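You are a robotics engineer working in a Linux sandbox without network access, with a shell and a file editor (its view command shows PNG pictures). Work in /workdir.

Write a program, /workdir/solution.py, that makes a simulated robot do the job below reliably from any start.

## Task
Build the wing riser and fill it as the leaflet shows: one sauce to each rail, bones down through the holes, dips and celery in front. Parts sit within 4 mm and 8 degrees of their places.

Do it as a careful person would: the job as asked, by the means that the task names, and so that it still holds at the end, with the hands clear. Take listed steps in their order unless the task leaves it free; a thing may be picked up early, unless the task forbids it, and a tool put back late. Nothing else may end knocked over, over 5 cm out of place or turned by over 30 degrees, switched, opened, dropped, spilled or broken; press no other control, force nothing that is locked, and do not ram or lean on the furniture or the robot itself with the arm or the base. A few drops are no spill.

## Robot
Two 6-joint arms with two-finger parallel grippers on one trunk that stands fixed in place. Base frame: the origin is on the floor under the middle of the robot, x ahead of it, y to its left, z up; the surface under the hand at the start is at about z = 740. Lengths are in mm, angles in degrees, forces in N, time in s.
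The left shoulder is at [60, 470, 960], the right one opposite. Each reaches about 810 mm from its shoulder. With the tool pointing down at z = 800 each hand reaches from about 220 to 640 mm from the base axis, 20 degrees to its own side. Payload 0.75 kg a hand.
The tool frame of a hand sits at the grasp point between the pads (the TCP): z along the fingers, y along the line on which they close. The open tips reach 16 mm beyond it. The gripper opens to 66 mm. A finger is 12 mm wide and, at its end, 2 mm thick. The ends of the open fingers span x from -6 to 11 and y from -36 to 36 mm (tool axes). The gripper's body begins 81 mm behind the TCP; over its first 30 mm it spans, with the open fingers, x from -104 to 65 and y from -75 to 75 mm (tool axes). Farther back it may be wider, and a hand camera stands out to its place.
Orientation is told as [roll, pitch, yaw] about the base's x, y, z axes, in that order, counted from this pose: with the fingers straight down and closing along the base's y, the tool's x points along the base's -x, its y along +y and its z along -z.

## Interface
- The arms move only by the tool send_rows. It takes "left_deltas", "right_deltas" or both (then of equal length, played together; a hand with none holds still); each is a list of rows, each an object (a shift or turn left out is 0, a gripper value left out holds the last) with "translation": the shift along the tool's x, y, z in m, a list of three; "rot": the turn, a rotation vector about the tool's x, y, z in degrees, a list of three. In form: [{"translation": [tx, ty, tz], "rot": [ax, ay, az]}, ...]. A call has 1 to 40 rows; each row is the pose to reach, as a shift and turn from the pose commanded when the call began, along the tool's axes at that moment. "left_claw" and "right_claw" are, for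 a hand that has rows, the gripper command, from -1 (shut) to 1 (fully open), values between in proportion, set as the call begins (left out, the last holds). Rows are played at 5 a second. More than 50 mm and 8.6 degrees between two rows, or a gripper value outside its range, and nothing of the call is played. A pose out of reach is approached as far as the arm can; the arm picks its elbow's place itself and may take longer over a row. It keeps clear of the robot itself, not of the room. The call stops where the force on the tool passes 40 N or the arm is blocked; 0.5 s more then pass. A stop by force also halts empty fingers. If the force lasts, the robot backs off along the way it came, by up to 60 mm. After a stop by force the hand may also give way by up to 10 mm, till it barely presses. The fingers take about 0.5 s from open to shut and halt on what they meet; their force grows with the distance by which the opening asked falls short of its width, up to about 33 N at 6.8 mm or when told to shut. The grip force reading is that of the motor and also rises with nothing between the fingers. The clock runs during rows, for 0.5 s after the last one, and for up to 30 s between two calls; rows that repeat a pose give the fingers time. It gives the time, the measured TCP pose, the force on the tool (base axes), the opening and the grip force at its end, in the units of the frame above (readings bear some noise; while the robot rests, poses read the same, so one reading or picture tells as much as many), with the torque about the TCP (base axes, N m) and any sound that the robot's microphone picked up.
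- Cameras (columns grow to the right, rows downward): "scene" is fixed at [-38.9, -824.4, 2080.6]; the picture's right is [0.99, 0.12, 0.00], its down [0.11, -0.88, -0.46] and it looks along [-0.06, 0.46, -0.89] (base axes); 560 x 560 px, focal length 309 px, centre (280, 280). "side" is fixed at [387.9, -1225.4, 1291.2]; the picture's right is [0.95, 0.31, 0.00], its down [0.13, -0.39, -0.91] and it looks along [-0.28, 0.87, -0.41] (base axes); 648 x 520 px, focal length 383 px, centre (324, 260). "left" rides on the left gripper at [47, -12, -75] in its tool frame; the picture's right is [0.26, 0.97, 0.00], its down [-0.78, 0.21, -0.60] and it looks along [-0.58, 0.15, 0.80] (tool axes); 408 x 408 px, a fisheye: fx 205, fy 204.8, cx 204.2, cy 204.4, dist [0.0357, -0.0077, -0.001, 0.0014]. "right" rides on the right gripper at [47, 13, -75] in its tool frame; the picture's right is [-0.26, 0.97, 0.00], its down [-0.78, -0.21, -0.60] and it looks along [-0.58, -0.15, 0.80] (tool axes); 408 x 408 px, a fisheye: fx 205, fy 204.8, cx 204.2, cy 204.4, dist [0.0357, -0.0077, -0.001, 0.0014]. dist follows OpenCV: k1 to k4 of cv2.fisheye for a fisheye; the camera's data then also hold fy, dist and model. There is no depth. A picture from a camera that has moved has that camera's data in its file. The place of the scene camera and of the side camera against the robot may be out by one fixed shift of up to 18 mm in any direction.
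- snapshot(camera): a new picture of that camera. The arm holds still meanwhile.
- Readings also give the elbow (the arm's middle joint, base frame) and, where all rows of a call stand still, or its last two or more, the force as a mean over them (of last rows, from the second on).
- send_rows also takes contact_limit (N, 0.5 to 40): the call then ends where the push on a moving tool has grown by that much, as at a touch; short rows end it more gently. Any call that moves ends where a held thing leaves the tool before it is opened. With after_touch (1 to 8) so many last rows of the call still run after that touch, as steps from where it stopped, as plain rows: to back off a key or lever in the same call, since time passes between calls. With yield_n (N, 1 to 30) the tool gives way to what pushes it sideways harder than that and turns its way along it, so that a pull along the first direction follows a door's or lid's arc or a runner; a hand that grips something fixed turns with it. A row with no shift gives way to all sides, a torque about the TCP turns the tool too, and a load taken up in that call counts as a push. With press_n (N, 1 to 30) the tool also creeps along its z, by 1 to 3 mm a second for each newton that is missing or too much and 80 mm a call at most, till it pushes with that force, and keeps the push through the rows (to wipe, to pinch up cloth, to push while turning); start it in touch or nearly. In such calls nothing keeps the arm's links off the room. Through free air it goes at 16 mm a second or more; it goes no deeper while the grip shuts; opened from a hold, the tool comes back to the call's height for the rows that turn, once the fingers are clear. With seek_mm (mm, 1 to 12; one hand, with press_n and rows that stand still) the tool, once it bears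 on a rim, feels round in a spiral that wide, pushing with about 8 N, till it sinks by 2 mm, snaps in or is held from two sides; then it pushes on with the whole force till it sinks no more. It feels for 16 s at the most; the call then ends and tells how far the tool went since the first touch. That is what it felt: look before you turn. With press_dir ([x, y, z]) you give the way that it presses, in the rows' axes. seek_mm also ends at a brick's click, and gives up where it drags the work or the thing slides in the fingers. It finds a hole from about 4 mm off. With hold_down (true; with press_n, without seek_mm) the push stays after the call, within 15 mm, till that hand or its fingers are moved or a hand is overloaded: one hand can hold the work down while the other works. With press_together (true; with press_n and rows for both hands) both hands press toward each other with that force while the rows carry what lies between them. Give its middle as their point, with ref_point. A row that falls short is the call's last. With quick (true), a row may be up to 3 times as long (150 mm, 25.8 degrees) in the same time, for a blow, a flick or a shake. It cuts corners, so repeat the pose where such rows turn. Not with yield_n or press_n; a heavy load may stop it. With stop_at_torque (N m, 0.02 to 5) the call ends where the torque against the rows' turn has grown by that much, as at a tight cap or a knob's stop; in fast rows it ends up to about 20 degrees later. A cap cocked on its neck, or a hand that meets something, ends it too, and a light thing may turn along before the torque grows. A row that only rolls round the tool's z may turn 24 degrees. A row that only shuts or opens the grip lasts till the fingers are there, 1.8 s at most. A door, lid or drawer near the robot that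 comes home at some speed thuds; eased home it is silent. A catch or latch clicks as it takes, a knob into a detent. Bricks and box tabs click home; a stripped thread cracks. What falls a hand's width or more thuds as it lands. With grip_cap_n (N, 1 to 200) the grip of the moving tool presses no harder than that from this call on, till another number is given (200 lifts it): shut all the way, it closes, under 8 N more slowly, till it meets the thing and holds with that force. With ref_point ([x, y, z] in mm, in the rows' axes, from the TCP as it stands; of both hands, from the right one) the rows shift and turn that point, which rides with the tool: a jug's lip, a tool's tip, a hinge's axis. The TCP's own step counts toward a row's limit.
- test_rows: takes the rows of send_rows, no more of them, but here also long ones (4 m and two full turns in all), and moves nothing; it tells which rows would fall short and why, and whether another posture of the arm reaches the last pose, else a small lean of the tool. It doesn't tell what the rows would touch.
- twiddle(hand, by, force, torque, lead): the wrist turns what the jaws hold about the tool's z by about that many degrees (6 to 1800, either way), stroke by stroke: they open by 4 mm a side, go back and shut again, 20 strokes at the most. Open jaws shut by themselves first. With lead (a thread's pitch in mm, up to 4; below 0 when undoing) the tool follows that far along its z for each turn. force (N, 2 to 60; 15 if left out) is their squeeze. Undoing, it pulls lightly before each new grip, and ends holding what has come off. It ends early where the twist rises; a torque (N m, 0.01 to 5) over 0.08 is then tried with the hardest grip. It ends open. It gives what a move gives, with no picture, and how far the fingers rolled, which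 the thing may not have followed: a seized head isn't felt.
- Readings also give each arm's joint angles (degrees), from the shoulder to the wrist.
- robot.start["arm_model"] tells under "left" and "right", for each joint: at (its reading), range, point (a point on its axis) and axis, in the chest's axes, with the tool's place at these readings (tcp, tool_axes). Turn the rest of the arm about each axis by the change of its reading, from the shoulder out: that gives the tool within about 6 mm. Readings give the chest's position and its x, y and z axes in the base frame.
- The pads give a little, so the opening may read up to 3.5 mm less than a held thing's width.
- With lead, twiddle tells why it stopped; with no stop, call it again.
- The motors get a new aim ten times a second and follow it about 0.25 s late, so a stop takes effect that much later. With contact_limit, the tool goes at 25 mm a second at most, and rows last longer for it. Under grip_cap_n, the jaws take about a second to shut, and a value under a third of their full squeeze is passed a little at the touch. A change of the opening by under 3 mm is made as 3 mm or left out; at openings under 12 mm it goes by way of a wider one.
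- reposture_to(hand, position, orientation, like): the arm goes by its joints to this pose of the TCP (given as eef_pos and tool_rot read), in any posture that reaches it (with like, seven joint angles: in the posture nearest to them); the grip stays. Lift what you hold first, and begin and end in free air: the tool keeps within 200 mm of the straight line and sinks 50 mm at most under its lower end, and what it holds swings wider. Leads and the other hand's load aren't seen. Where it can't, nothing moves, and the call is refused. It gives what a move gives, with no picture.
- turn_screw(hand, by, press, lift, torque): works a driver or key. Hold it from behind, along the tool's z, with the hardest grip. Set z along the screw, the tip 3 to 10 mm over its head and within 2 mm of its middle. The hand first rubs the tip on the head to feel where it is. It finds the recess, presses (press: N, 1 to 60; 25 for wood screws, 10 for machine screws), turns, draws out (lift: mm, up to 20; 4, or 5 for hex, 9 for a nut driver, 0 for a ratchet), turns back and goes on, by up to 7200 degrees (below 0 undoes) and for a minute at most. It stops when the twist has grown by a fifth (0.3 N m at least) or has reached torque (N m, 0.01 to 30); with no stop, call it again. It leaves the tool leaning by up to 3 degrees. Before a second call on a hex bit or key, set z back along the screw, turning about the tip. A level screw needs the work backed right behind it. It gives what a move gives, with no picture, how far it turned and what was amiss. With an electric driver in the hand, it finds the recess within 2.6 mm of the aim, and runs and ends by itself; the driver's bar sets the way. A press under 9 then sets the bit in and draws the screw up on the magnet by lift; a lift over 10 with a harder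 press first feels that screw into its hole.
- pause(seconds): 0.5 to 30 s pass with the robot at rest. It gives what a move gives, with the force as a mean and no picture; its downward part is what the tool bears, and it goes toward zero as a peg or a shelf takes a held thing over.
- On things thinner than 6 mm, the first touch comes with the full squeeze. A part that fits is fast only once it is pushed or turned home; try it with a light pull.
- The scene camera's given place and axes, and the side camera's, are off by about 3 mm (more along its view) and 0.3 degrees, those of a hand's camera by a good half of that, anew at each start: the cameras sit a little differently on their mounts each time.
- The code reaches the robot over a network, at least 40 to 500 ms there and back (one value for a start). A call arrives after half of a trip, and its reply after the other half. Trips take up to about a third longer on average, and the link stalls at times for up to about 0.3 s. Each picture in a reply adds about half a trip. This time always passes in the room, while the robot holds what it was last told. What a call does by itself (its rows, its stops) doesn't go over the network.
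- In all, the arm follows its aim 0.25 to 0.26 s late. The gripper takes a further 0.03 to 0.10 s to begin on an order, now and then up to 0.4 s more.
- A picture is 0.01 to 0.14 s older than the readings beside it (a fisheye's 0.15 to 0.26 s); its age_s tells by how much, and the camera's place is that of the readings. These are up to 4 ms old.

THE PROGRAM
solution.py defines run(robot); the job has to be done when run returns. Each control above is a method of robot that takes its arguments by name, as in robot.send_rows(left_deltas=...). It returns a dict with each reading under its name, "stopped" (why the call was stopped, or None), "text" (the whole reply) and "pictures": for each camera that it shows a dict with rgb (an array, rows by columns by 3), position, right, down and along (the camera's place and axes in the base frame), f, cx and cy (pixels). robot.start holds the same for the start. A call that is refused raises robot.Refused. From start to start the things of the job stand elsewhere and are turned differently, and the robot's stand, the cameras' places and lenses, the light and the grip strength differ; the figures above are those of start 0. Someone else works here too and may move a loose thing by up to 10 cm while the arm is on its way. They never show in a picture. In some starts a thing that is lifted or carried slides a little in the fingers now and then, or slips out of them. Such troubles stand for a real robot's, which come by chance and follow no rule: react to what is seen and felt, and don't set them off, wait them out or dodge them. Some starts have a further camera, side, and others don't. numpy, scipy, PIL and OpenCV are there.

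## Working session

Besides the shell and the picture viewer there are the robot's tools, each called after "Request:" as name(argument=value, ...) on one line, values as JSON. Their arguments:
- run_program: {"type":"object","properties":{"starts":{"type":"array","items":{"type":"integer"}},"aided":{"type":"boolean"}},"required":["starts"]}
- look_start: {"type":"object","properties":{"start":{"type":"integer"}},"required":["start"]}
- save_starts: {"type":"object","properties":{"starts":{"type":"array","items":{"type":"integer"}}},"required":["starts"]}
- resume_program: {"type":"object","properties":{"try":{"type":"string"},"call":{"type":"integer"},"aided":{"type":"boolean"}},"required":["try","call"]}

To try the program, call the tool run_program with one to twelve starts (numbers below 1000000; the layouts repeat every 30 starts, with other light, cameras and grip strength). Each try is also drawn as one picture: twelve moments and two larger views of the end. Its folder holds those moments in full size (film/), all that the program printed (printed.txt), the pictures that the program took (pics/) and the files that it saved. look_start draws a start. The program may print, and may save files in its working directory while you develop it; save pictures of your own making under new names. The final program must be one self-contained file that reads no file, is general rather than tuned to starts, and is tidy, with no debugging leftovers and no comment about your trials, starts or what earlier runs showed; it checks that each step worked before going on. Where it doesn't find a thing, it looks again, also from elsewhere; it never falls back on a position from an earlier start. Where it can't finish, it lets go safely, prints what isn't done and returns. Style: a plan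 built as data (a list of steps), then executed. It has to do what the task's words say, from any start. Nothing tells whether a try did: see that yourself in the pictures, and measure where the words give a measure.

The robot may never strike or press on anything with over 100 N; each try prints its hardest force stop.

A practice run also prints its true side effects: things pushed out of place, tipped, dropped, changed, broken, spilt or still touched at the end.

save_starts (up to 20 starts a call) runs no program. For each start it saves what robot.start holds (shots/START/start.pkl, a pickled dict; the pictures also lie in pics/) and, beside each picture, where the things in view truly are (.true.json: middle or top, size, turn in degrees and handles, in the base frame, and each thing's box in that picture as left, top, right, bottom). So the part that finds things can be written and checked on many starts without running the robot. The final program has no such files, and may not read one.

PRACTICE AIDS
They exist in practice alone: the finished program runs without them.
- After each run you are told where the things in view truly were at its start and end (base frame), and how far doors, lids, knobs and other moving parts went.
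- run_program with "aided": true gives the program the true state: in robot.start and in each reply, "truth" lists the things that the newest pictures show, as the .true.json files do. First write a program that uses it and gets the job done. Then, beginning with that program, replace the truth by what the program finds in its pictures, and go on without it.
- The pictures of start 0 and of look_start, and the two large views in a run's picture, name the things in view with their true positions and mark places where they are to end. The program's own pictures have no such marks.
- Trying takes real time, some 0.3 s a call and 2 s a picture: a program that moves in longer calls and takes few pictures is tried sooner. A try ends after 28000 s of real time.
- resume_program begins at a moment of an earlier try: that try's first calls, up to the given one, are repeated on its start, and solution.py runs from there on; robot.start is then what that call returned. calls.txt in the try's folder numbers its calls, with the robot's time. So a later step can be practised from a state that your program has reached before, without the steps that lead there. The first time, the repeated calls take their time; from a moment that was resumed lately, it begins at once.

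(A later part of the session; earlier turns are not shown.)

```bash
cd /workdir; cat src/b_shapes.py; cat dev/dbg.py dev/load.py dev/dv.py dev/only.py
```

```text
# ---------------------------------------------------------------- the parts' shapes

CUES = ("walnut", "wood", "light", "yellow", "brown", "red", "bone", "green", "pale", "any")
BOX, BALL, DRUM = range(3)


class Shape:
    """Edge samples for the cameras, and solids for occlusion and clearance.

    A sample is a point with the normals of its two faces and the colour cue of its inside.
    It counts where it lies on the outline; a rim counts whenever its first face is in view.
    """

    def __init__(self, roughness=0.15, heart=0.0, hollow=False):
        self.roughness, self.heart, self.hollow = roughness, heart * Z, hollow
        self.samples, self.solids = [], []

    def sample(self, point, first, second, cue, rim=False):
        self.samples.append([*point, *unit(first), *unit(second), CUES.index(cue), rim])

    def line(self, a, b, first, second, cue, rim=False, step=3.0):
        a, b = np.array(a, float), np.array(b, float)
        length = np.linalg.norm(b - a)
        for t in np.linspace(2, length - 2, max(int(length / step), 1)):
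            self.sample(a + (b - a) * t / length, first, second, cue, rim)

    def prism(self, outline, u, v, low, high, cue, step=3.0):
        """An anticlockwise outline in the plane of u and v, drawn out along their cross product."""
        w = np.cross(u, v)
        corners = [a * u + b * v for a, b in outline]
        ends = corners[1:] + corners[:1]
        normals = [np.cross(b - a, w) for a, b in zip(corners, ends)]
        for i, (a, b) in enumerate(zip(corners, ends)):
            self.line(a + low * w, b + low * w, -w, normals[i], cue, step=step)
            self.line(a + high * w, b + high * w, w, normals[i], cue, step=step)
            if np.cross(normals[i - 1], normals[i]) @ w > 0:
                self.line(a + low * w, a + high * w, normals[i - 1], normals[i], cue, step=step)

    def lathe(self, foot, profile, cue, around=24, step=3.0):
        """An upright body of revolution; the profile lists (radius, height) from the bottom up."""
        profile = np.array(profile, float)
        spans = np.diff(profile, axis=0)
        normals = unit(spans[:, ::-1] * [1, -1])
        half = 180 / around
        for a in np.arange(around) * 2 * half:
            def lift(flat, off=0.0):
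                return flat[0] * heading(a + off) + flat[1] * Z
            for i, span in enumerate(spans):
                if i and normals[i - 1, 0] * normals[i, 1] > normals[i - 1, 1] * normals[i, 0]:
                    self.sample(foot + lift(profile[i]), lift(normals[i - 1]), lift(normals[i]), cue)
                count = int(round(abs(span[1]) / step))
                for t in (np.arange(count) + 0.5) / max(count, 1):
                    self.sample(foot + lift(profile[i] + t * span), lift(normals[i], -half), lift(normals[i], half), cue)

    def round_hole(self, centre, radius, count):
        for a in np.arange(count) * 360 / count:
            self.sample(centre + radius * heading(a), Z, -heading(a), "light", rim=True)

    def square_hole(self, x0, x1, y0, y1, z):
        corners = np.array([[x0, y0, z], [x1, y0, z], [x1, y1, z], [x0, y1, z]])
        for a, b in zip(corners, np.roll(corners, -1, 0)):
            self.line(a, b, Z, np.cross(Z, b - a), "light", rim=True, step=4)

    def solid(self, low, high, form=BOX):
        """A box, or the ball or upright drum that fits it."""
        low, high = np.array(low, float), np.array(high, float)
        self.solids.append([*(low + high) / 2, *np.abs(high - low) / 2, form])

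    def done(self):
        table, solids = np.array(self.samples).reshape(-1, 11), np.array(self.solids)
        self.points, self.first, self.second = table[:, :3], table[:, 3:6], table[:, 6:9]
        self.cue, self.rim = table[:, 9].astype(int), table[:, 10] > 0
        self.centres, self.halves, self.forms = solids[:, :3], solids[:, 3:6], solids[:, 6]
        self.cloud = self.points[np.unique(np.round(self.points / 5), axis=0, return_index=True)[1]]
        self.low, self.high = (self.centres - self.halves).min(0), (self.centres + self.halves).max(0)
        self.middle, self.radius = (self.low + self.high) / 2, np.linalg.norm(self.high - self.low) / 2
        return self

    def outline(self, eye):
        """The samples that count as seen from here, and the way outward from each, across the line of sight."""
        view = unit(eye - self.points)
        a, b = (self.first * view).sum(1), (self.second * view).sum(1)
        index = np.flatnonzero(np.where(self.rim, a > 0.2, a * b < 0))
        a, b = a[index, None], b[index, None]
        return index, unit((self.second[index] * a - self.first[index] * b) * np.sign(a))

    def distance(self, points):
        """How far each point lies outside the solids."""
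        nearest = np.full(len(points), np.inf)
        for centre, half, form in zip(self.centres, self.halves, self.forms):
            d = np.abs(points - centre)
            if form == BALL:
                gap = np.linalg.norm(d, axis=1) * (1 - 1 / (np.linalg.norm(d / half, axis=1) + 1e-9))
            else:
                d = d - half if form == BOX else np.c_[np.hypot(d[:, 0], d[:, 1]), d[:, 2]] - half[1:]
                gap = np.linalg.norm(np.maximum(d, 0), axis=1) + np.minimum(d.max(1), 0)
            nearest = np.minimum(nearest, gap)
        return nearest


def rectangle(x, y):
    return [(-x, -y), (x, -y), (x, y), (-x, y)]


# The board's frame lies in the middle of its top, with x to its back.  The other frames lie
# under the middle of the part, but a lollipop's is in its meat, with the bone along -z.
BOARD_THICKNESS = 20.0
RISER_X, GROOVE_Y, GROOVE_DEPTH = 40.0, 98.0, 12.0
FRONT_X, POCKET_PITCH, POCKET_DEPTH, CELERY_Y = -78.0, 62.0, 4.0, 115.0
STEP_RUN, STEP_TOPS, PEG_HEIGHT = 46.0, (61.6, 81.6, 101.6), 15.4
RAIL_THICKNESS, HOLE_PITCH = 10.0, 58.0
PAN_HEIGHT, RIB_HEIGHT = 16.0, 4.5
MEAT_RADIUS, MEAT_SEAT, BONE_END = 17.3, 20.7, 64.3
CUP_HEIGHT = 31.8
TRAY = TABLE + 4


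def board_shape():
    s = Shape()
    s.prism(rectangle(120, 135), X, Y, -BOARD_THICKNESS, 0, "walnut", step=4)
    for side in (-1, 1):
        s.square_hole(RISER_X - 69.7, RISER_X + 69.7, side * GROOVE_Y - 5.35, side * GROOVE_Y + 5.35, 0)
        s.square_hole(FRONT_X - 37.2, FRONT_X + 37.2, side * CELERY_Y - 11.65, side * CELERY_Y + 11.65, 0)
    for k in (-1, 0, 1):
        s.round_hole(np.array([FRONT_X, k * POCKET_PITCH, 0]), 22.7, 28)
    s.solid((-120, -135, -BOARD_THICKNESS), (120, 135, 0))
    for side in (-1, 1):
        s.solid((RISER_X + side * 67, -50, 0), (RISER_X + side * 70, 50, RIB_HEIGHT))
        s.solid((RISER_X - 40, side * 87, 0), (RISER_X + 40, side * 90, RIB_HEIGHT))
    return s.done()


def side_shape():
    s = Shape(heart=50)
    low, middle, high = STEP_TOPS
    s.prism([(-69, 0), (69, 0), (69, high), (23, high), (23, middle), (-23, middle), (-23, low), (-69, low)],
            X, Z, -4.5, 4.5, "wood")
    for k, top in enumerate(STEP_TOPS):
        x = (k - 1) * STEP_RUN
        s.solid((x - 23, -4.5, 0), (x + 23, 4.5, top))
        s.solid((x - 4, -4, top), (x + 4, 4, top + PEG_HEIGHT), DRUM)
        s.lathe(np.array([x, 0, top]), [(4, 2), (4, 12), (2.8, 14.4), (0, 15.4)], "wood", around=12)
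    return s.done()


def rail_shape():
    s = Shape(heart=RAIL_THICKNESS)
    s.prism(rectangle(18, 113), X, Y, 0, RAIL_THICKNESS, "wood")
    for k in (-1, 0, 1):
        s.round_hole(np.array([0, k * HOLE_PITCH, RAIL_THICKNESS]), 7.7, 16)
    for k in (-1, 1):
        s.round_hole(np.array([0, k * GROOVE_Y, RAIL_THICKNESS]), 4.75, 12)
    for k in (-1, 1):
        s.solid((k * 7.7, -113, 0), (k * 18, 113, RAIL_THICKNESS))
        s.solid((-18, k * 7.7, 0), (18, k * (HOLE_PITCH - 7.7), RAIL_THICKNESS))
        s.solid((-18, k * (HOLE_PITCH + 7.7), 0), (18, k * 113, RAIL_THICKNESS))
    return s.done()


def pan_shape():
    s = Shape(roughness=0.4)
    for k in (-1, 1):
        s.line((k * 65, -72, 15), (k * 65, 72, 15), Z, k * X, "light", rim=True)
        s.line((-52, k * 85, 15), (52, k * 85, 15), Z, k * Y, "light", rim=True)
        s.solid((k * 63.5 - 1.5, -83, 0), (k * 63.5 + 1.5, 83, PAN_HEIGHT))
        s.solid((-63, k * 83.5 - 1.5, 0), (63, k * 83.5 + 1.5, PAN_HEIGHT))
    s.solid((-63, -83, 0), (63, 83, 1.5))
    return s.done()


def lollipop_shape(colour):
    s = Shape(roughness=0.6)
    s.lathe(np.zeros(3), [(5, -23), (10, -18.5), (13.5, -13.5), (16, -8), (MEAT_RADIUS, 0), (16.4, 6.5), (14, 11.5),
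                          (9.5, 16.3), (4.5, 18.4), (0, 18.8)], colour)
    s.lathe(np.zeros(3), [(0, -BONE_END), (4.3, -63.7), (5.3, -60), (5.1, -56), (4.2, -51), (4.3, -25)], "bone", around=16)
    s.solid((-MEAT_RADIUS, -MEAT_RADIUS, -22), (MEAT_RADIUS, MEAT_RADIUS, 20), BALL)
    s.solid((-4.6, -4.6, -BONE_END), (4.6, 4.6, -18), DRUM)
    return s.done()


def cup_shape(colour):
    """Its glossy wall mirrors what is around, so only the rim and the dip go by colour."""
    s, cue = Shape(roughness=0.35, heart=25, hollow=True), "any" if colour == "pale" else colour
    s.lathe(np.zeros(3), [(0, 0), (20.7, 0), (23.4, 25)], "any", around=36, step=4)
    s.lathe(np.zeros(3), [(25, 29.8), (25, 30.6), (24.6, 31.4), (23.7, CUP_HEIGHT), (22.8, 31.4), (22.4, 30.6)], cue, around=45)
    for out in map(heading, range(0, 360, 8)):
        s.sample(24.7 * out + 29.6 * Z, out, -Z, cue, rim=True)
        if colour == "pale":
            s.sample(20.9 * out + 25 * Z, Z + 0.3 * out, out, colour)
    s.solid((-23.5, -23.5, 0), (23.5, 23.5, CUP_HEIGHT), DRUM)
    return s.done()


def tray_shape(bearers):
    s = Shape()
    s.solid((-165, -140, 0), (165, 140, TRAY - TABLE))
    for k in (-1, 1):
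        s.solid((k * 160, -140, 0), (k * 165, 140, 12))
        s.solid((-165, k * 135, 0), (165, k * 140, 12))
        if bearers:
            s.solid((-4, k * 64, 0), (152, k * 72, 12))
    return s.done()


def rests_shape():
    """What a lollipop lies on, in a frame on the tray under its meat, with the bone along -x."""
    s = Shape()
    s.solid((-53, -8, 0), (-47, 8, 9))
    for y in (-12.5, 12.5):
        s.solid((-8, y - 1.5, 0), (7, y + 1.5, 4))
    return s.done()


def celery_shape():
    s = Shape(roughness=0.4, heart=5)
    s.prism([(-4.5, 0), (4.5, 0), (9, 5), (9, 10), (-9, 10), (-9, 5)], Y, Z, -33, 33, "green")
    s.solid((-33, -8.5, 0), (33, 8.5, 9.5))
    return s.done()


# The hand in tool axes: sections of a finger (z, then x from and to, then y outward from the pad), and its boxes.
FINGER = np.array([(17, 0, 8, 0, 2.5), (0, -6, 11, 1, 8.5), (-33, -16, 18.5, 5, 21), (-41, -19, 25, 6, 27),
                   (-53, -22, 26, 6, 27), (-81, -17, 19, 6, 27)])
HAND_BOXES = [((-27, -76, -102), (27, 76, -68)), ((25, -26, -98), (68, 26, -74)),
              ((-106, -23, -128), (-25, 23, -80)), ((-38, -38, -235), (38, 38, -102))]
OPEN = 66.0


def finger_section(z):
    return [np.interp(-z, -FINGER[:, 0], column) for column in FINGER[:, 1:].T]


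def box_surface(low, high, step):
    lines = [np.linspace(a, b, int(np.ceil((b - a) / step)) + 1) for a, b in zip(low, high)]
    points = np.stack(np.meshgrid(*lines), -1).reshape(-1, 3)
    return points[((points == low) | (points == high)).any(1)]


def finger_surface(depths, step):
    return np.vstack([box_surface((x0, y0, z), (x1, y1, z), step) for z in depths for x0, x1, y0, y1 in [finger_section(z)]])


FINGER_POINTS = np.vstack([finger_surface(np.arange(17, -20, -4), 5), finger_surface(np.arange(-25, -70, -8), 11)])
BODY_OUTLINE = np.vstack([box_surface(*box, 60) for box in HAND_BOXES])
BODY_POINTS = np.vstack([box_surface(*box, step) for box, step in zip(HAND_BOXES, (11, 12, 12, 19))])


def hand_points(opening):
    finger = FINGER_POINTS + Y * opening / 2
    return np.vstack([finger, finger * [1, -1, 1], BODY_POINTS])


@functools.lru_cache(None)
def hand_shape(opening):
    s = Shape()
    for box in HAND_BOXES:
        s.solid(*box)
    for side, (near, far) in itertools.product((-1, 1), [(17, 5), (5, -10), (-10, -25), (-25, -38), (-38, -68)]):
        x0, x1, y0, y1 = finger_section((near + 2 * far) / 3)
        s.solid((x0, side * (y0 + opening / 2), far), (x1, side * (y1 + opening / 2), near))
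    return s.done()


def forearm_shape():
    s = Shape()
    s.solid((-36, -36, -FOREARM), (36, 36, 0), DRUM)
    s.done().cloud = box_surface((-28, -28, -FOREARM), (28, 28, 0), 30)
    return s


FOREARM_SHAPE = forearm_shape()

# The trays and the rests on them, from the counter under the middle rail and under the middle piece of meat.
FIXTURES = {
    "rail": [(tray_shape(bearers=True), pose((-74, 0, 0)))],
    "lollipop": [(tray_shape(bearers=False), pose((-21, -52, 0)))]
    + [(rests_shape(), pose((x, y, TRAY - TABLE))) for x in (-100, 0, 100) for y in (-60, 0, 60)],
}


import pickle,time,sys
np.set_printoptions(precision=1,suppress=True,linewidth=170)
class Proxy:
    def __init__(s,r): s.r=r; s.calls=0; s.truth={}; s.Refused=r.Refused; s.start=r.start; s.pics=0
    def __getattr__(s,n):
        f=getattr(s.r,n)
        def g(**k):
            s.calls+=1; out=f(**k)
            if 'truth' in out: s.truth=out['truth']
            if n=='snapshot': s.pics+=1
            if out.get('stopped'): log('  STOP',s.calls,out['stopped'])
            odd=[l for l in out.get('text','').split('\n') if l and 'joints allow' not in l and not l.startswith(('time','left_','right_','chest','every row','picture','camera')) and n!='snapshot']
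            if odd and not out.get('stopped'): log('  TEXT',s.calls,n,' | '.join(odd)[:200])
            return out
        return g
DUMP=[]
_observe=World.observe
def observe(self,hand,picture,thing,*a,**k):
    before=inverse(self.camera(hand))@self.where(thing)
    m,ok=_observe(self,hand,picture,thing,*a,**k)
    d=DUMP[picture.idx]; d['res'].append((0,str(thing),ok,m.seen,m.edges,m.inside,m.misfit,m.twist,before))
    record(self,hand,d)
    return m,ok
_picture=Rig.picture
def picture(self,hand):
    p=_picture(self,hand); W=self.world
    DUMP.append(dict(hand=hand,jpg=cv2.imencode('.png',p.rgb)[1],width=W.widths[hand],mount=W.mount(hand),res=[],call=ROBOT.calls,grey=self.greys[hand],lens=(p.focal,p.centre,p.dist),joints=dict(W.joints),truth=ROBOT.truth))
    p.idx=len(DUMP)-1; record(W,hand,DUMP[-1]); return p
Rig.picture=picture
def record(self,hand,d):
    d['things']=[(t.kind,t.colour,inverse(self.camera(hand))@self.where(t)) for t in self.things]; d['camera']=self.camera(hand)
    d['other']=(self.widths[OTHER[hand]],inverse(self.camera(hand))@self.tool(OTHER[hand]))
World.observe=observe
GREYS={}
def dump():
    for d in DUMP: d['id']=None
    pickle.dump(DUMP,open('dump.pkl','wb')); pickle.dump(STATES,open('states.pkl','wb'))
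COL={'lemon':'yellow','barbecue':'brown','buffalo':'red'}
def tlist(t): return t['things'] if isinstance(t,dict) else t
def vs_truth(W,thing):
    T=[t for t in tlist(ROBOT.truth) if {'lollipop':'lolli'}.get(thing.kind,thing.kind) in t['name']]
    if not T: return ''
    P=W.where(thing); c=apply(P,{'side':(0,0,58.5),'rail':(0,0,5),'pan':(0,0,8),'lollipop':(0,0,-22.8),'board':(0,0,-8)}.get(thing.kind,(0,0,0)))
    t=min(T,key=lambda t:np.linalg.norm(t['centre']-c))
    return 'est-true %s tilt %.1f/%s yaw %.1f/%s'%(c-t['centre'],angle(P[:3,2],Z),t['tilt'],bearing(P[:3,0])-90,t['yaw'])
LOGF=None
def log(*a):
    global LOGF
    LOGF=LOGF or open('log.txt','w',buffering=1); print(*a,file=LOGF)
STATES=[]
def snap(job,tag):
    W=job.world; ix=lambda n:(W.things.index(n) if n in W.things else None) if isinstance(n,Thing) else n
    STATES.append(dict(tag=tag,call=ROBOT.calls,mounts=W.mounts,joints=dict(W.joints),errors={h:e.copy() for h,e in W.errors.items()},cov=W.covariance.astype(np.float64).copy(),widths=dict(W.widths),back=job.back,states=[t.states for t in W.things],extra=[(t.views,t.grip and tuple(t.grip),t.origin) for t in W.things],greys=job.greys,missing=[(t.kind,t.colour,t.states,t.hunches,t.origin) for t in job.missing],fixtures=[at for _,at in job.fixtures],misses=[t.misses for t in W.things],found=[t.found for t in W.things],
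      things=[(t.kind,t.colour,ix(t.parent),t.local.copy(),tuple(t.step) if t.step else None) for t in W.things],todo=[tuple(s) for s in getattr(job,'todo',[])],command=dict(job.command),way=dict(job.way),bias={h:b.copy() for h,b in job.bias.items()}))
def at(job): return 'c%d p%d t%.0f'%(ROBOT.calls,len(DUMP),job.reply['time'])
def wrap_method(cls,name,before=None,after=None):
    f=getattr(cls,name)
    def g(self,*a,**k):
        if before: before(self,*a,**k)
        r=f(self,*a,**k)
        if after: after(self,r,*a,**k)
        return r
    setattr(cls,name,g)
LAST={}
def lean(W,thing,grip): return angle((W.where(thing)@grip.pose)[:3,2],-Z)
wrap_method(Job,'best_way',after=lambda s,r,*a,**k:LAST.update(cost=r.cost))
wrap_method(Job,'carry_out',lambda s,step:(snap(s,'step'),log('#%d %s cpu%.0f STEP %d %s %s'%(len(STATES)-1,at(s),time.process_time(),20-len(s.todo),step.kind,step.colour))))
wrap_method(Job,'pick_up',lambda s,h,t,g:log('  %s pick %s cost %.1f lean %.0f at %s w%.1f'%(at(s),h[0],LAST['cost'],lean(s.world,t,g),g.pose[:3,3],g.width)))
wrap_method(Job,'hand_over',lambda s,h,t,g,m:(snap(s,'over'),log('  #%d %s over cost %.1f at %s'%(len(STATES)-1,at(s),LAST['cost'],g.pose[:3,3]))))
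wrap_method(Job,'take',after=lambda s,r,h,t,g:log('    %s took w%.1f f%.1f local %s'%(at(s),s.world.widths[h],s.reply[h+'_finger_force'],twist_of(t.local@g.pose))))
def put(s,h,t,p,turn):
    snap(s,'put'); LAST.update(seat=lambda:p.seat()@turn,hand=h,thing=t); log('  #%d %s put %s cost %.1f tilt %.0f'%(len(STATES)-1,at(s),h[0],LAST['cost'],angle(turn[:3,2],Z)))
def state(s,tag):
    W=s.world; t=LAST['thing']; h=LAST['hand']; seat=LAST['seat'](); d=twist_of(inverse(seat)@W.where(t))
    log('    %s %s off %s rot %s w%.1f F%s'%(at(s),tag,W.where(t)[:3,3]-seat[:3,3],d[:3],W.widths[h],np.round(s.reply[h+'_ft_force'])))
wrap_method(Job,'put_down',put,lambda s,*a:(state(s,'free'),LAST.pop('thing')))
wrap_method(Job,'run_in',after=lambda s,*a:LAST.update(tag='over'))
wrap_method(Job,'feel_down',after=lambda s,*a:LAST.update(tag='FELT'))
wrap_method(Job,'run_on',after=lambda s,*a:LAST.update(tag='DOWN'))
wrap_method(Job,'check_hold',after=lambda s,r,h,*b,watcher=None,**k:(r.count(s.world.held(h))<1+bool(watcher) and log('    %s hold seen %d of %d'%(at(s),r.count(s.world.held(h)),1+bool(watcher))),LAST.get('tag') and 'thing' in LAST and state(s,LAST.pop('tag')+' w'*bool(watcher))))
0 and wrap_method(Job,'draw_nearer',lambda s,t,d:log('  %s draw %s from %s'%(at(s),t,s.world.where(t)[:3,3])),lambda s,r,t,d:log('  %s drawn to %s yaw %.1f'%(at(s),s.world.where(t)[:3,3],bearing(s.world.where(t)[:3,0]))))
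wrap_method(Job,'recover',lambda s,t:(snap(s,'trouble'),log('  #%d %s TROUBLE %s'%(len(STATES)-1,at(s),t)),TROUBLES.append('%d:%s'%(20-len(s.todo),str(t)[:70]))))
wrap_method(Job,'search',lambda s,v,a:(snap(s,'search'),LAST.update(cpu=time.process_time(),n=len(s.world.things))),after=lambda s,r,v,a:log('  #%d %s searched %.0fs %s missing %s'%(len(STATES)-1,at(s),time.process_time()-LAST['cpu'],[(str(t),twist_of(t.local).round().tolist()) for t in s.world.things[LAST['n']:]] if a and len(s.world.things)-LAST['n']<3 else '',[str(t) for t in s.missing] if len(s.missing)<6 else len(s.missing))))
wrap_method(Job,'inspect',after=lambda s,r:log('  %s inspected'%at(s),'; '.join('%s v%d %.1f %.1f %.0f'%(t.kind[:3],t.views,*miss(t,s.world.where(t),s.seat(t.step))) for t in s.world.things if t.step)))
wrap_method(Job,'let_go',lambda s,h,g:log('    %s let go at w%.1f'%(at(s),s.world.widths[h])))
wrap_method(Job,'catch_up',after=lambda s,r,h,p,t:r and log('    %s caught up %s'%(at(s),t)))
wrap_method(Job,'__init__',after=lambda s,*a:LAST.update(job=s))
TROUBLES=[]
_run=run
def run(robot):
    global ROBOT
    import traceback
    ROBOT=Proxy(robot)
    try: _run(ROBOT)
    except Exception as e: log(traceback.format_exc()); print('CRASH',repr(e))
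    job=LAST['job']; print(at(job),'cpu%.0f'%time.process_time(),TROUBLES[:8]); snap(job,'end'); dump()
import glob,os,pickle,sys
_src=''.join(open(f).read() for f in sorted(glob.glob('/workdir/src/[a-z]_*.py')))
open('/tmp/_all.py','w').write(_src)
exec(compile(_src,'/tmp/_all.py','exec'))
np.set_printoptions(precision=2,suppress=True,linewidth=170)
def save(im,f='/tmp/v.png'): cv2.imwrite(f,np.ascontiguousarray(im[...,::-1]))
def tile(ims,c):
    ims=list(ims)+[ims[0]*0]*(-len(ims)%c); return np.vstack([np.hstack(ims[i:i+c]) for i in range(0,len(ims),c)])
def read_tool(r,h): return pose(r[h+'_eef_pos'],Rotation.from_euler('xyz',r[h+'_tool_rot'],degrees=True).as_matrix()@FINGERS_DOWN)
def read_q(r,h): return solve(h,read_tool(r,h))
def cam_pose(p):
    U,_,V=np.linalg.svd(np.c_[p['right'],p['down'],p['along']]); return pose(p['position'],U@V)
def things(r):
    t=r['truth']; return t['things'] if isinstance(t,dict) else t
def overlay(pic,bodies,s=2,color=(0,255,0),im=None):
    if im is None:
        im=cv2.resize(pic.rgb,None,fx=s,fy=s,interpolation=cv2.INTER_CUBIC)
        c,_=cv2.findContours(cv2.resize(pic.clear,None,fx=s,fy=s).astype(np.uint8),cv2.RETR_LIST,cv2.CHAIN_APPROX_NONE); cv2.drawContours(im,c,-1,(0,120,255),1)
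    for i,(sh,M) in enumerate(bodies):
        o=Outline(pic,sh,M,bodies[:i]+bodies[i+1:],np.eye(6)*.01)
        if o.count>=6:
            for u in o.pixels: cv2.circle(im,tuple(np.round(((u+.5)*s-.5)*16).astype(int).tolist()),10 if s>1.5 else 4,color,-1,cv2.LINE_AA,4)
    return im
def new_world(st):
    return World({h:inverse(read_tool(st,h))@cam_pose(st['pictures'][h]) for h in SIDE},{h:read_q(st,h) for h in SIDE})
def greys(st): return {h:grey_point(st['pictures'][h]['rgb']) for h in SIDE}

def make_shape(k,c): return board_shape() if k=='board' else KINDS[k].shape(*([c] if c else []))
def restore(run,i=-1):
    S=pickle.load(open(sorted(glob.glob(f'/workdir/runs/{run}/states.pkl'))[-1],'rb'))[i]
    W=World(S['mounts'],S['joints']); W.errors=S['errors']; W.widths=S['widths']
    for k,c,p,l,st in S['things']: t=W.add(k,make_shape(k,c),c); t.local=l; t.step=Step(*st) if st else None
    for t,(k,c,p,l,st) in zip(W.things,S['things']): t.parent=W.things[p] if isinstance(p,int) else p
    for t,e in zip(W.things,S.get('extra',[])): t.views,t.grip,t.origin=e; t.grip=Grip(*t.grip[:4]) if isinstance(t.grip,tuple) else None
    W.covariance=S['cov']
    for t,st in zip(W.things,S.get('states',[])): t.states=st
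    job=Job.__new__(Job); job.world=W; job.back=S['back']; job.floor=TABLE; job.fixtures=list(zip([s for k in FIXTURES for s,_ in FIXTURES[k]],S.get('fixtures',[]))); job.board=[t for t in W.things if t.kind=='board'][0]; job.missing=[]; job.front=S.get('front',300); job.todo=[Step(*s) for s in S['todo']]
    for k,c,st,h,o in S.get('missing',[]): t=Thing(k,make_shape(k,c),st,c); t.hunches=h; t.origin=o; job.missing.append(t)
    for t,m in zip(W.things,S.get('misses',[])): t.misses=m
    for t,m in zip(W.things,S.get('found',[])): t.found=m
    return job

def _add(W,k,sh,c=None): t=W.create(k,sh,c); W.things.append(t); return t
World.add=_add
# dv.py RUN idx... : overlays from dump.pkl ; no idx: list
from load import *
import functools
@functools.lru_cache(None)
def shp(k,c): return board_shape() if k=='board' else KINDS[k].shape(*([c] if c else []))
def pic_of(d):
    f,c,dist=d['lens']; return Picture(dict(rgb=cv2.imdecode(d['jpg'],1),f=f[0],fy=f[1],cx=c[0],cy=c[1],dist=dist),d['grey'],d['mount'],d['width'])
def getrun(r): return pickle.load(open(sorted(glob.glob(f'/workdir/runs/{r}/dump.pkl'))[-1],'rb'))
def line(i,d): return '%d c%d %s '%(i,d['call'],d['hand'][0])+' '.join('%s%s(%d %.2f %.2f %.0f)'%('' if r[2] else '!',r[1].replace(' lollipop','L').replace(' ',''),*r[3:7]) for r in d['res'])
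if __name__=='__main__':
    D=getrun(sys.argv[1]); a=sys.argv[2:]
    if a and ':' in a[0]:
        lo,hi=a[0].split(':')
        for i in range(len(D))[int(lo or 0):int(hi or 9999)]: print(line(i,D[i]))
    else:
        ims=[]; s=1.25 if len(a)>2 else 2
        for i in map(int,a):
            d=D[i]; print(line(i,d)); p=pic_of(d); im=overlay(p,[(shp(k,c),M) for k,c,M in d['things']],s)[::-1,::-1].copy(); cv2.putText(im,str(i),(3,14),0,.5,(255,255,0),1); ims.append(im)
        save(tile(ims,min(3,len(ims))))

_build_plan=build_plan
def build_plan(board): return [s for s in _build_plan(board) if s.kind in ('cup','celery')]
```

```bash
cd /workdir; cat src/h_cell.py src/g_rig.py
```

```text
# ---------------------------------------------------------------- moving and looking

SHOVED = (1, 1, 4, 6, 6, 1)


class Cell(Rig):
    """Moves the hands clear of everything, and looks at things."""

    def __init__(self, robot):
        super().__init__(robot)
        self.back, self.floor, self.fixtures = 660.0, TABLE, []

    def scene(self, hand, without=()):
        return Scene(self.world.bodies(hand, [self.world.held(hand), *without]) + self.fixtures, self.back, self.floor)

    def scene_about(self, thing):
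        """All but the hands and this part; while it lies as it was found, the trays keep their place against it."""
        drift = np.zeros(3) if thing.found is None else (self.world.where(thing) - thing.found)[:3, 3]
        trays = [(shape, shifted(at, drift * (np.linalg.norm(drift) < 9))) for shape, at in self.fixtures]
        return Scene([(other.shape, self.world.where(other)) for other in self.world.things if other is not thing] + trays, self.back)

    def readings_for(self, hand, tool):
        q = self.world.readings_for(hand, tool)
        if np.isnan(q).any():
            raise Trouble(f"the {hand} hand can't reach {np.round(tool[:3, 3])}")
        return q

    def try_travel(self, hand, goal, tries=12):
        """Go to a tool pose or to joint readings, if there is a clear route that the robot can take."""
        goal = self.readings_for(hand, goal) if goal.ndim == 2 else goal
        for route in itertools.islice(clear_routes(self.world, hand, goal, self.scene(hand)), tries):
            if self.can_follow(hand, route):
                self.follow(hand, route, pace=28 if self.world.held(hand) else 42)
                return True
        return False

    def travel(self, hand, goal):
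        """Go there; an empty hand that is in the way makes room."""
        other = OTHER[hand]
        if not (self.try_travel(hand, goal)
                or not self.world.held(other) and self.try_travel(other, REST) and self.try_travel(hand, goal)):
            raise Trouble(f"no clear way for the {hand} hand")

    def rest(self, hand):
        if np.abs(self.world.joints[hand] - REST).max() > 6:
            self.travel(hand, REST)

    def come_clear(self, hand):
        """Leave whatever the hand is near: upward with its load, or else backward with wider fingers."""
        world, tool, load = self.world, self.world.tool(hand), self.world.held(hand)
        points = apply(world.where(load), load.shape.cloud) if load else apply(tool, hand_points(world.widths[hand]))
        if self.scene(hand).clearance(points, 15) < 15:
            if not load:
                self.set_fingers(hand, min(world.widths[hand] + 10, OPEN))
            self.withdraw(hand, shifted(tool, Z * (KINDS[load.kind].entry + 10)) if load else backed(tool))

    def withdraw(self, hand, tool):
        """Go straight to a pose away from the work; where that is out of reach, raise the arm by its shoulder."""
        world = self.world
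        if np.isfinite(world.readings_for(hand, tool)).all():
            self.glide(hand, tool, free=False)
        else:
            distance = np.linalg.norm((tool - world.tool(hand))[:3, 3])
            self.follow(hand, [world.joints[hand] - [0, distance / 10, 0, 0, 0, 0]], pace=12, free=False)

    def glide(self, hand, *tools, pace=16.0, free=True):
        """Go in straight lines through these tool poses."""
        line = [self.world.tool(hand)]
        for tool in tools:
            start, count = line[-1], int(np.linalg.norm(tool[:3, 3] - line[-1][:3, 3]) / 16) + 1
            line += [blend(start, tool, (k + 1) / count) for k in range(count)]
        self.follow(hand, [self.readings_for(hand, tool) for tool in line[1:]], pace, free)

    def settle(self, hand, tool, within, tries=4, up_and_down=2.0):
        """Correct the hand till it is near enough to the pose."""
        for _ in range(tries):
            now = self.world.tool(hand)
            off = now[:3, 3] - tool[:3, 3]
            if np.hypot(*off[:2]) < within and abs(off[2]) < up_and_down and np.abs(twist_of(inverse(tool) @ now)[:3]).max() < 0.4 + within / 2:
                return
            self.glide(hand, tool, pace=24)

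    def look(self, hand, *wanted, picture=None):
        """Match what is near the camera to a picture; gives those of the wanted things that fit."""
        world, picture = self.world, picture or self.picture(hand)
        back = inverse(world.camera(hand))
        ranges = {thing: apply(back @ world.where(thing), thing.shape.middle) for thing in world.things}
        near = [thing for thing, at in ranges.items() if thing not in wanted and at[2] > 0 and not (thing.step and thing.kind == "pan")
                and np.linalg.norm(at) < 200 + 1.5 * thing.shape.radius]
        near.sort(key=lambda thing: np.linalg.norm(ranges[thing]) / thing.shape.radius)
        seen = []
        for thing in near[:1] + list(wanted) + near[1:6]:
            fit, good = world.observe(hand, picture, thing)
            if good or (thing in wanted or fit.misfit > MISFIT) and self.catch_up(hand, picture, thing):
                seen.append(thing)
        return [thing for thing in wanted if thing in seen]

    def catch_up(self, hand, picture, thing):
        """Follow a thing that has been shoved a little, by itself or with the board; tells whether that fits the picture."""
        world = self.world
        if thing.parent in SIDE:
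            return False
        if thing.step:
            world.loosen(thing, shaken_by(thing, 0.6))
            if world.observe(hand, picture, thing)[1]:
                return True
        fit = world.compare(hand, picture, thing, level_spread(world.where(thing), SHOVED))[0]
        if fit.seen < (70 if thing.kind == "board" else 25) or fit.edges < 0.7 or fit.inside < 0.7 or fit.misfit > MISFIT:
            return False
        moved = thing.parent if thing.step and thing.kind in ("side", "rail") and fit.seen > 70 else thing
        world.loosen(moved, level_spread(world.where(moved), SHOVED))
        return world.observe(hand, picture, thing)[1]

    def viewpoints(self, hand, points, distance, liking):
        """Tool poses from which the hand's camera sees the points, the best first; `liking` rates lines of sight."""
        world, target, to_tool = self.world, np.mean(points, 0), inverse(self.world.mount(hand))
        aim = inverse(frame(apply(to_tool, [12, 0, 120]), Y)) @ to_tool
        ways = np.array([-(heading(azimuth) * np.sin(slope * RAD) + Z * np.cos(slope * RAD))
                         for azimuth in range(0, 360, 20) for slope in (12, 28, 42, 55, 66)])
        eyes = np.array([frame(way, np.cross(Z, way), target - far * distance * way) for way in ways for far in (1, 1.3)])
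        bodies = world.bodies(hand)
        shaded = np.array([hidden(points, eye[:3, 3], bodies).mean() for eye in eyes])
        poses = eyes[:, None] @ np.array([pose(turn=Z * roll) @ aim for roll in range(0, 360, 30)])
        costs = strain(world, hand, poses) + np.nan_to_num(np.abs(solve(hand, poses) - world.joints[hand]).max(-1)) / 150
        costs += (4 * shaded - liking(eyes[:, :3, 2]) + np.arange(len(eyes)) % 2 * 0.7)[:, None]
        scene, outline = self.scene(hand), hand_points(world.widths[hand])
        for eye, roll in zip(*np.unravel_index(np.argsort(costs.ravel())[:400], costs.shape)):
            if np.isfinite(costs[eye, roll]) and scene.clearance(apply(poses[eye, roll], outline), 40) >= 40:
                costs[eye] = np.inf
                yield poses[eye, roll]

    def go_and_see(self, hand, points, distance, liking):
        """Bring the hand's camera to where it sees the points; tells whether there is such a place."""
        if self.world.widths[hand] < OPEN - 8:
            self.set_fingers(hand, OPEN)
        tools = itertools.islice(self.viewpoints(hand, np.atleast_2d(points), distance, liking), 12)
        return any(self.try_travel(hand, tool, tries=2) for tool in tools)


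# ---------------------------------------------------------------- driving the arms

COMMAND_LOW = np.array([-174, -100, 15, -174, 4, -174.0])
COMMAND_HIGH = np.array([174, 69.5, 170, 174, 125, 174.0])
SERVO_SAG = np.array([1.2, 0.5, 0.55, 0.4])
SERVO_FRICTION = np.array([0.22, 0.75, 0.45, 0.2, 0.15, 0.3])
LEVERS = np.array([12, 12, 8, 3.5, 3.5, 1])
ROWS_A_CALL, UNCAPPED = 23, 200


class Trouble(Exception):
    """A step has not worked out."""


def read_tool(reply, hand):
    turn = Rotation.from_euler("xyz", reply[hand + "_tool_rot"], degrees=True).as_matrix()
    return pose(reply[hand + "_eef_pos"], turn @ FINGERS_DOWN)


def read_camera(data):
    u, _, v = np.linalg.svd(np.c_[data["right"], data["down"], data["along"]])
    return pose(data["position"], u @ v)


def subdivide(hand, start, goals, pace):
    """Joint angles from the start through the goals, so that the tool goes `pace` mm a row at most."""
    rows = [start]
    for goal in goals:
        for count in itertools.count(1):
            line = np.linspace(rows[-1], goal, count + 1)
            tools = [forward(hand, q)[0] for q in line]
            steps = np.array([twist_of(inverse(a) @ b) for a, b in zip(tools, tools[1:])])
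            if (np.linalg.norm(steps[:, :3], axis=1).max() < 7.5 and np.linalg.norm(steps[:, 3:], axis=1).max() < pace
                    and np.abs(line[1] - line[0]).max() < 9):
                break
        rows += list(line[1:])
    return rows[1:]


class Rig:
    """Sends joint paths to the robot, making up for sag and friction, and feeds its readings to the filter."""

    def __init__(self, robot):
        self.robot, self.reply = robot, robot.start
        pictures = robot.start["pictures"]
        self.world = World({hand: inverse(read_tool(self.reply, hand)) @ read_camera(pictures[hand]) for hand in SIDE},
                           {hand: solve(hand, read_tool(self.reply, hand)) for hand in SIDE})
        self.greys = {hand: grey_point(pictures[hand]["rgb"]) for hand in SIDE}
        self.command, self.way = {}, {hand: np.zeros(6) for hand in SIDE}
        self.bias = {hand: np.zeros((2, 6)) for hand in SIDE}
        for hand in SIDE:
            self.anchor(hand)

    def note(self, reply):
        self.reply = reply
        for hand in SIDE:
            q = solve(hand, read_tool(reply, hand))
            if np.isnan(q).any() or np.abs(q - np.delete(reply[hand + "_joint angles"], 2)).max() > 3:
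                q = np.delete(reply[hand + "_joint angles"], 2)
            if np.abs(q - self.world.joints[hand]).max() > 0:
                self.world.moved(hand, q)
            self.world.widths[hand] = reply[hand + "_gripper_width"]

    def lag(self, hand, q, way):
        """How far the joints come to rest from their command after turning this way."""
        learnt = np.where(way > 0, self.bias[hand][1], self.bias[hand][0])
        return World.bending(hand, q) @ SERVO_SAG - way * SERVO_FRICTION + learnt

    def anchor(self, hand):
        """Give the arm a command that is known, and that leaves it where it is."""
        q = self.world.joints[hand]
        self.way[hand] = np.zeros(6)
        self.command[hand] = np.clip(q - self.lag(hand, q, self.way[hand]), COMMAND_LOW, COMMAND_HIGH)
        tool = forward(hand, self.command[hand])[0]
        turn = Rotation.from_matrix(tool[:3, :3] @ FINGERS_DOWN).as_euler("xyz", degrees=True)
        try:
            self.note(self.robot.reposture_to(hand=hand, position=tool[:3, 3].tolist(), orientation=turn.tolist(),
                                              like=np.insert(self.command[hand], 2, 0).tolist()))
        except self.robot.Refused:
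            pass

    def deltas(self, hand, commands):
        back, turn, rows = inverse(forward(hand, self.command[hand])[0]), np.zeros(3), []
        for q in commands:
            twist = twist_of(back @ forward(hand, q)[0])
            turn = min(twist[:3], twist[:3] - 360 * unit(twist[:3]), key=lambda other: np.linalg.norm(other - turn))
            rows.append({"translation": (twist[3:] / 1000).tolist(), "rot": turn.tolist()})
        return {hand + "_deltas": rows}

    def can_follow(self, hand, goals):
        rows = subdivide(hand, self.command[hand], np.clip(goals, COMMAND_LOW, COMMAND_HIGH), 42)
        return "short" not in self.robot.test_rows(**self.deltas(hand, rows[::-(len(rows) // 40 + 1)][::-1]))["text"]

    def send(self, hand, commands, **options):
        for first in range(0, len(commands), ROWS_A_CALL):
            rows = commands[first:first + ROWS_A_CALL]
            try:
                self.note(self.robot.send_rows(**self.deltas(hand, rows), **options))
            except self.robot.Refused as refusal:
                raise Trouble(f"the {hand} arm refuses: {refusal}")
            self.command[hand] = rows[-1]
            stopped = self.reply["stopped"]
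            if stopped or "short" in self.reply["text"]:
                self.anchor(hand)
                if stopped or np.abs(self.world.joints[hand] - rows[-1]) @ LEVERS > 50:
                    raise Trouble(f"the {hand} arm was stopped: {stopped or 'it fell short'}")

    def follow(self, hand, goals, pace=40.0, free=True):
        """Go through these joint readings; moves through free air also teach the lag."""
        start = last = self.world.joints[hand]
        way, lag, commands = self.way[hand], start - self.command[hand], []
        for goal in goals:
            turning = np.abs(goal - last) * LEVERS > 0.25
            new_way = np.where(turning, np.sign(goal - last), way)
            usual = self.lag(hand, goal, new_way)
            onward = (new_way == way) & (np.abs(goal - last) < 1)
            lag = np.where(turning, np.where(onward, (lag + usual) / 2, usual), lag)
            if np.abs(new_way - way).max() > 0 and np.abs(goal - last) @ LEVERS > 25:
                commands.append(last + (goal - last) * 0.02 - self.lag(hand, last, new_way))
            commands.append(goal - lag)
            way, last = new_way, goal
        self.play(hand, commands, pace)
        self.way[hand] = way
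        self.learn(hand, 0.25 * free * (np.abs(last - start) > 0.15))

    def play(self, hand, commands, pace):
        rows = subdivide(hand, self.command[hand], np.clip(commands, COMMAND_LOW, COMMAND_HIGH), pace)
        self.send(hand, rows + rows[-1:])

    def learn(self, hand, gain):
        q, way = self.world.joints[hand], self.way[hand]
        miss = q - self.command[hand] - self.lag(hand, q, way)
        self.bias[hand][(way > 0).astype(int), np.arange(6)] += gain * np.clip(miss, -1, 1)

    def run_in(self, hand, goal, onward):
        """Go back and come to these joint readings, with each joint turning the way that it will go on from there."""
        way = self.way[hand] = np.where(np.abs(onward) * LEVERS > 1, np.sign(onward), np.where(self.way[hand] < 0, -1, 1))
        back = goal - onward - 0.25 * way
        self.play(hand, [back - self.lag(hand, back, -way)] * 2 + [q - self.lag(hand, q, way) for q in (back, goal)], 8)
        self.learn(hand, 0.7)

    def run_on(self, hand, goals):
        """Go on from a run-in, with the friction as it is."""
        self.play(hand, [q - self.lag(hand, q, self.way[hand]) for q in goals], 4)

    def feel_down(self, hand):
        """Let a part that bears on the rim of its place feel its way in."""
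        down = -forward(hand, self.command[hand])[0][2, :3]
        self.note(self.robot.send_rows(**self.deltas(hand, [self.command[hand]] * 2), press_n=6, press_dir=down.tolist(), seek_mm=6))
        self.anchor(hand)

    def set_fingers(self, hand, opening, squeeze=UNCAPPED):
        claw = float(np.clip(2 * opening / OPEN - 1, -1, 1))
        self.send(hand, [self.command[hand]] * 2, **{hand + "_claw": claw}, grip_cap_n=squeeze)
        for _ in range(4):
            before = self.world.widths[hand]
            if abs(before - opening) < 1.5 and squeeze == UNCAPPED:
                break
            self.send(hand, [self.command[hand]] * 2)
            if abs(self.world.widths[hand] - before) < 0.4:
                break

    def picture(self, hand):
        data = self.robot.snapshot(camera=hand)["pictures"][hand]
        return Picture(data, self.greys[hand], self.world.mount(hand), self.world.widths[hand])
```

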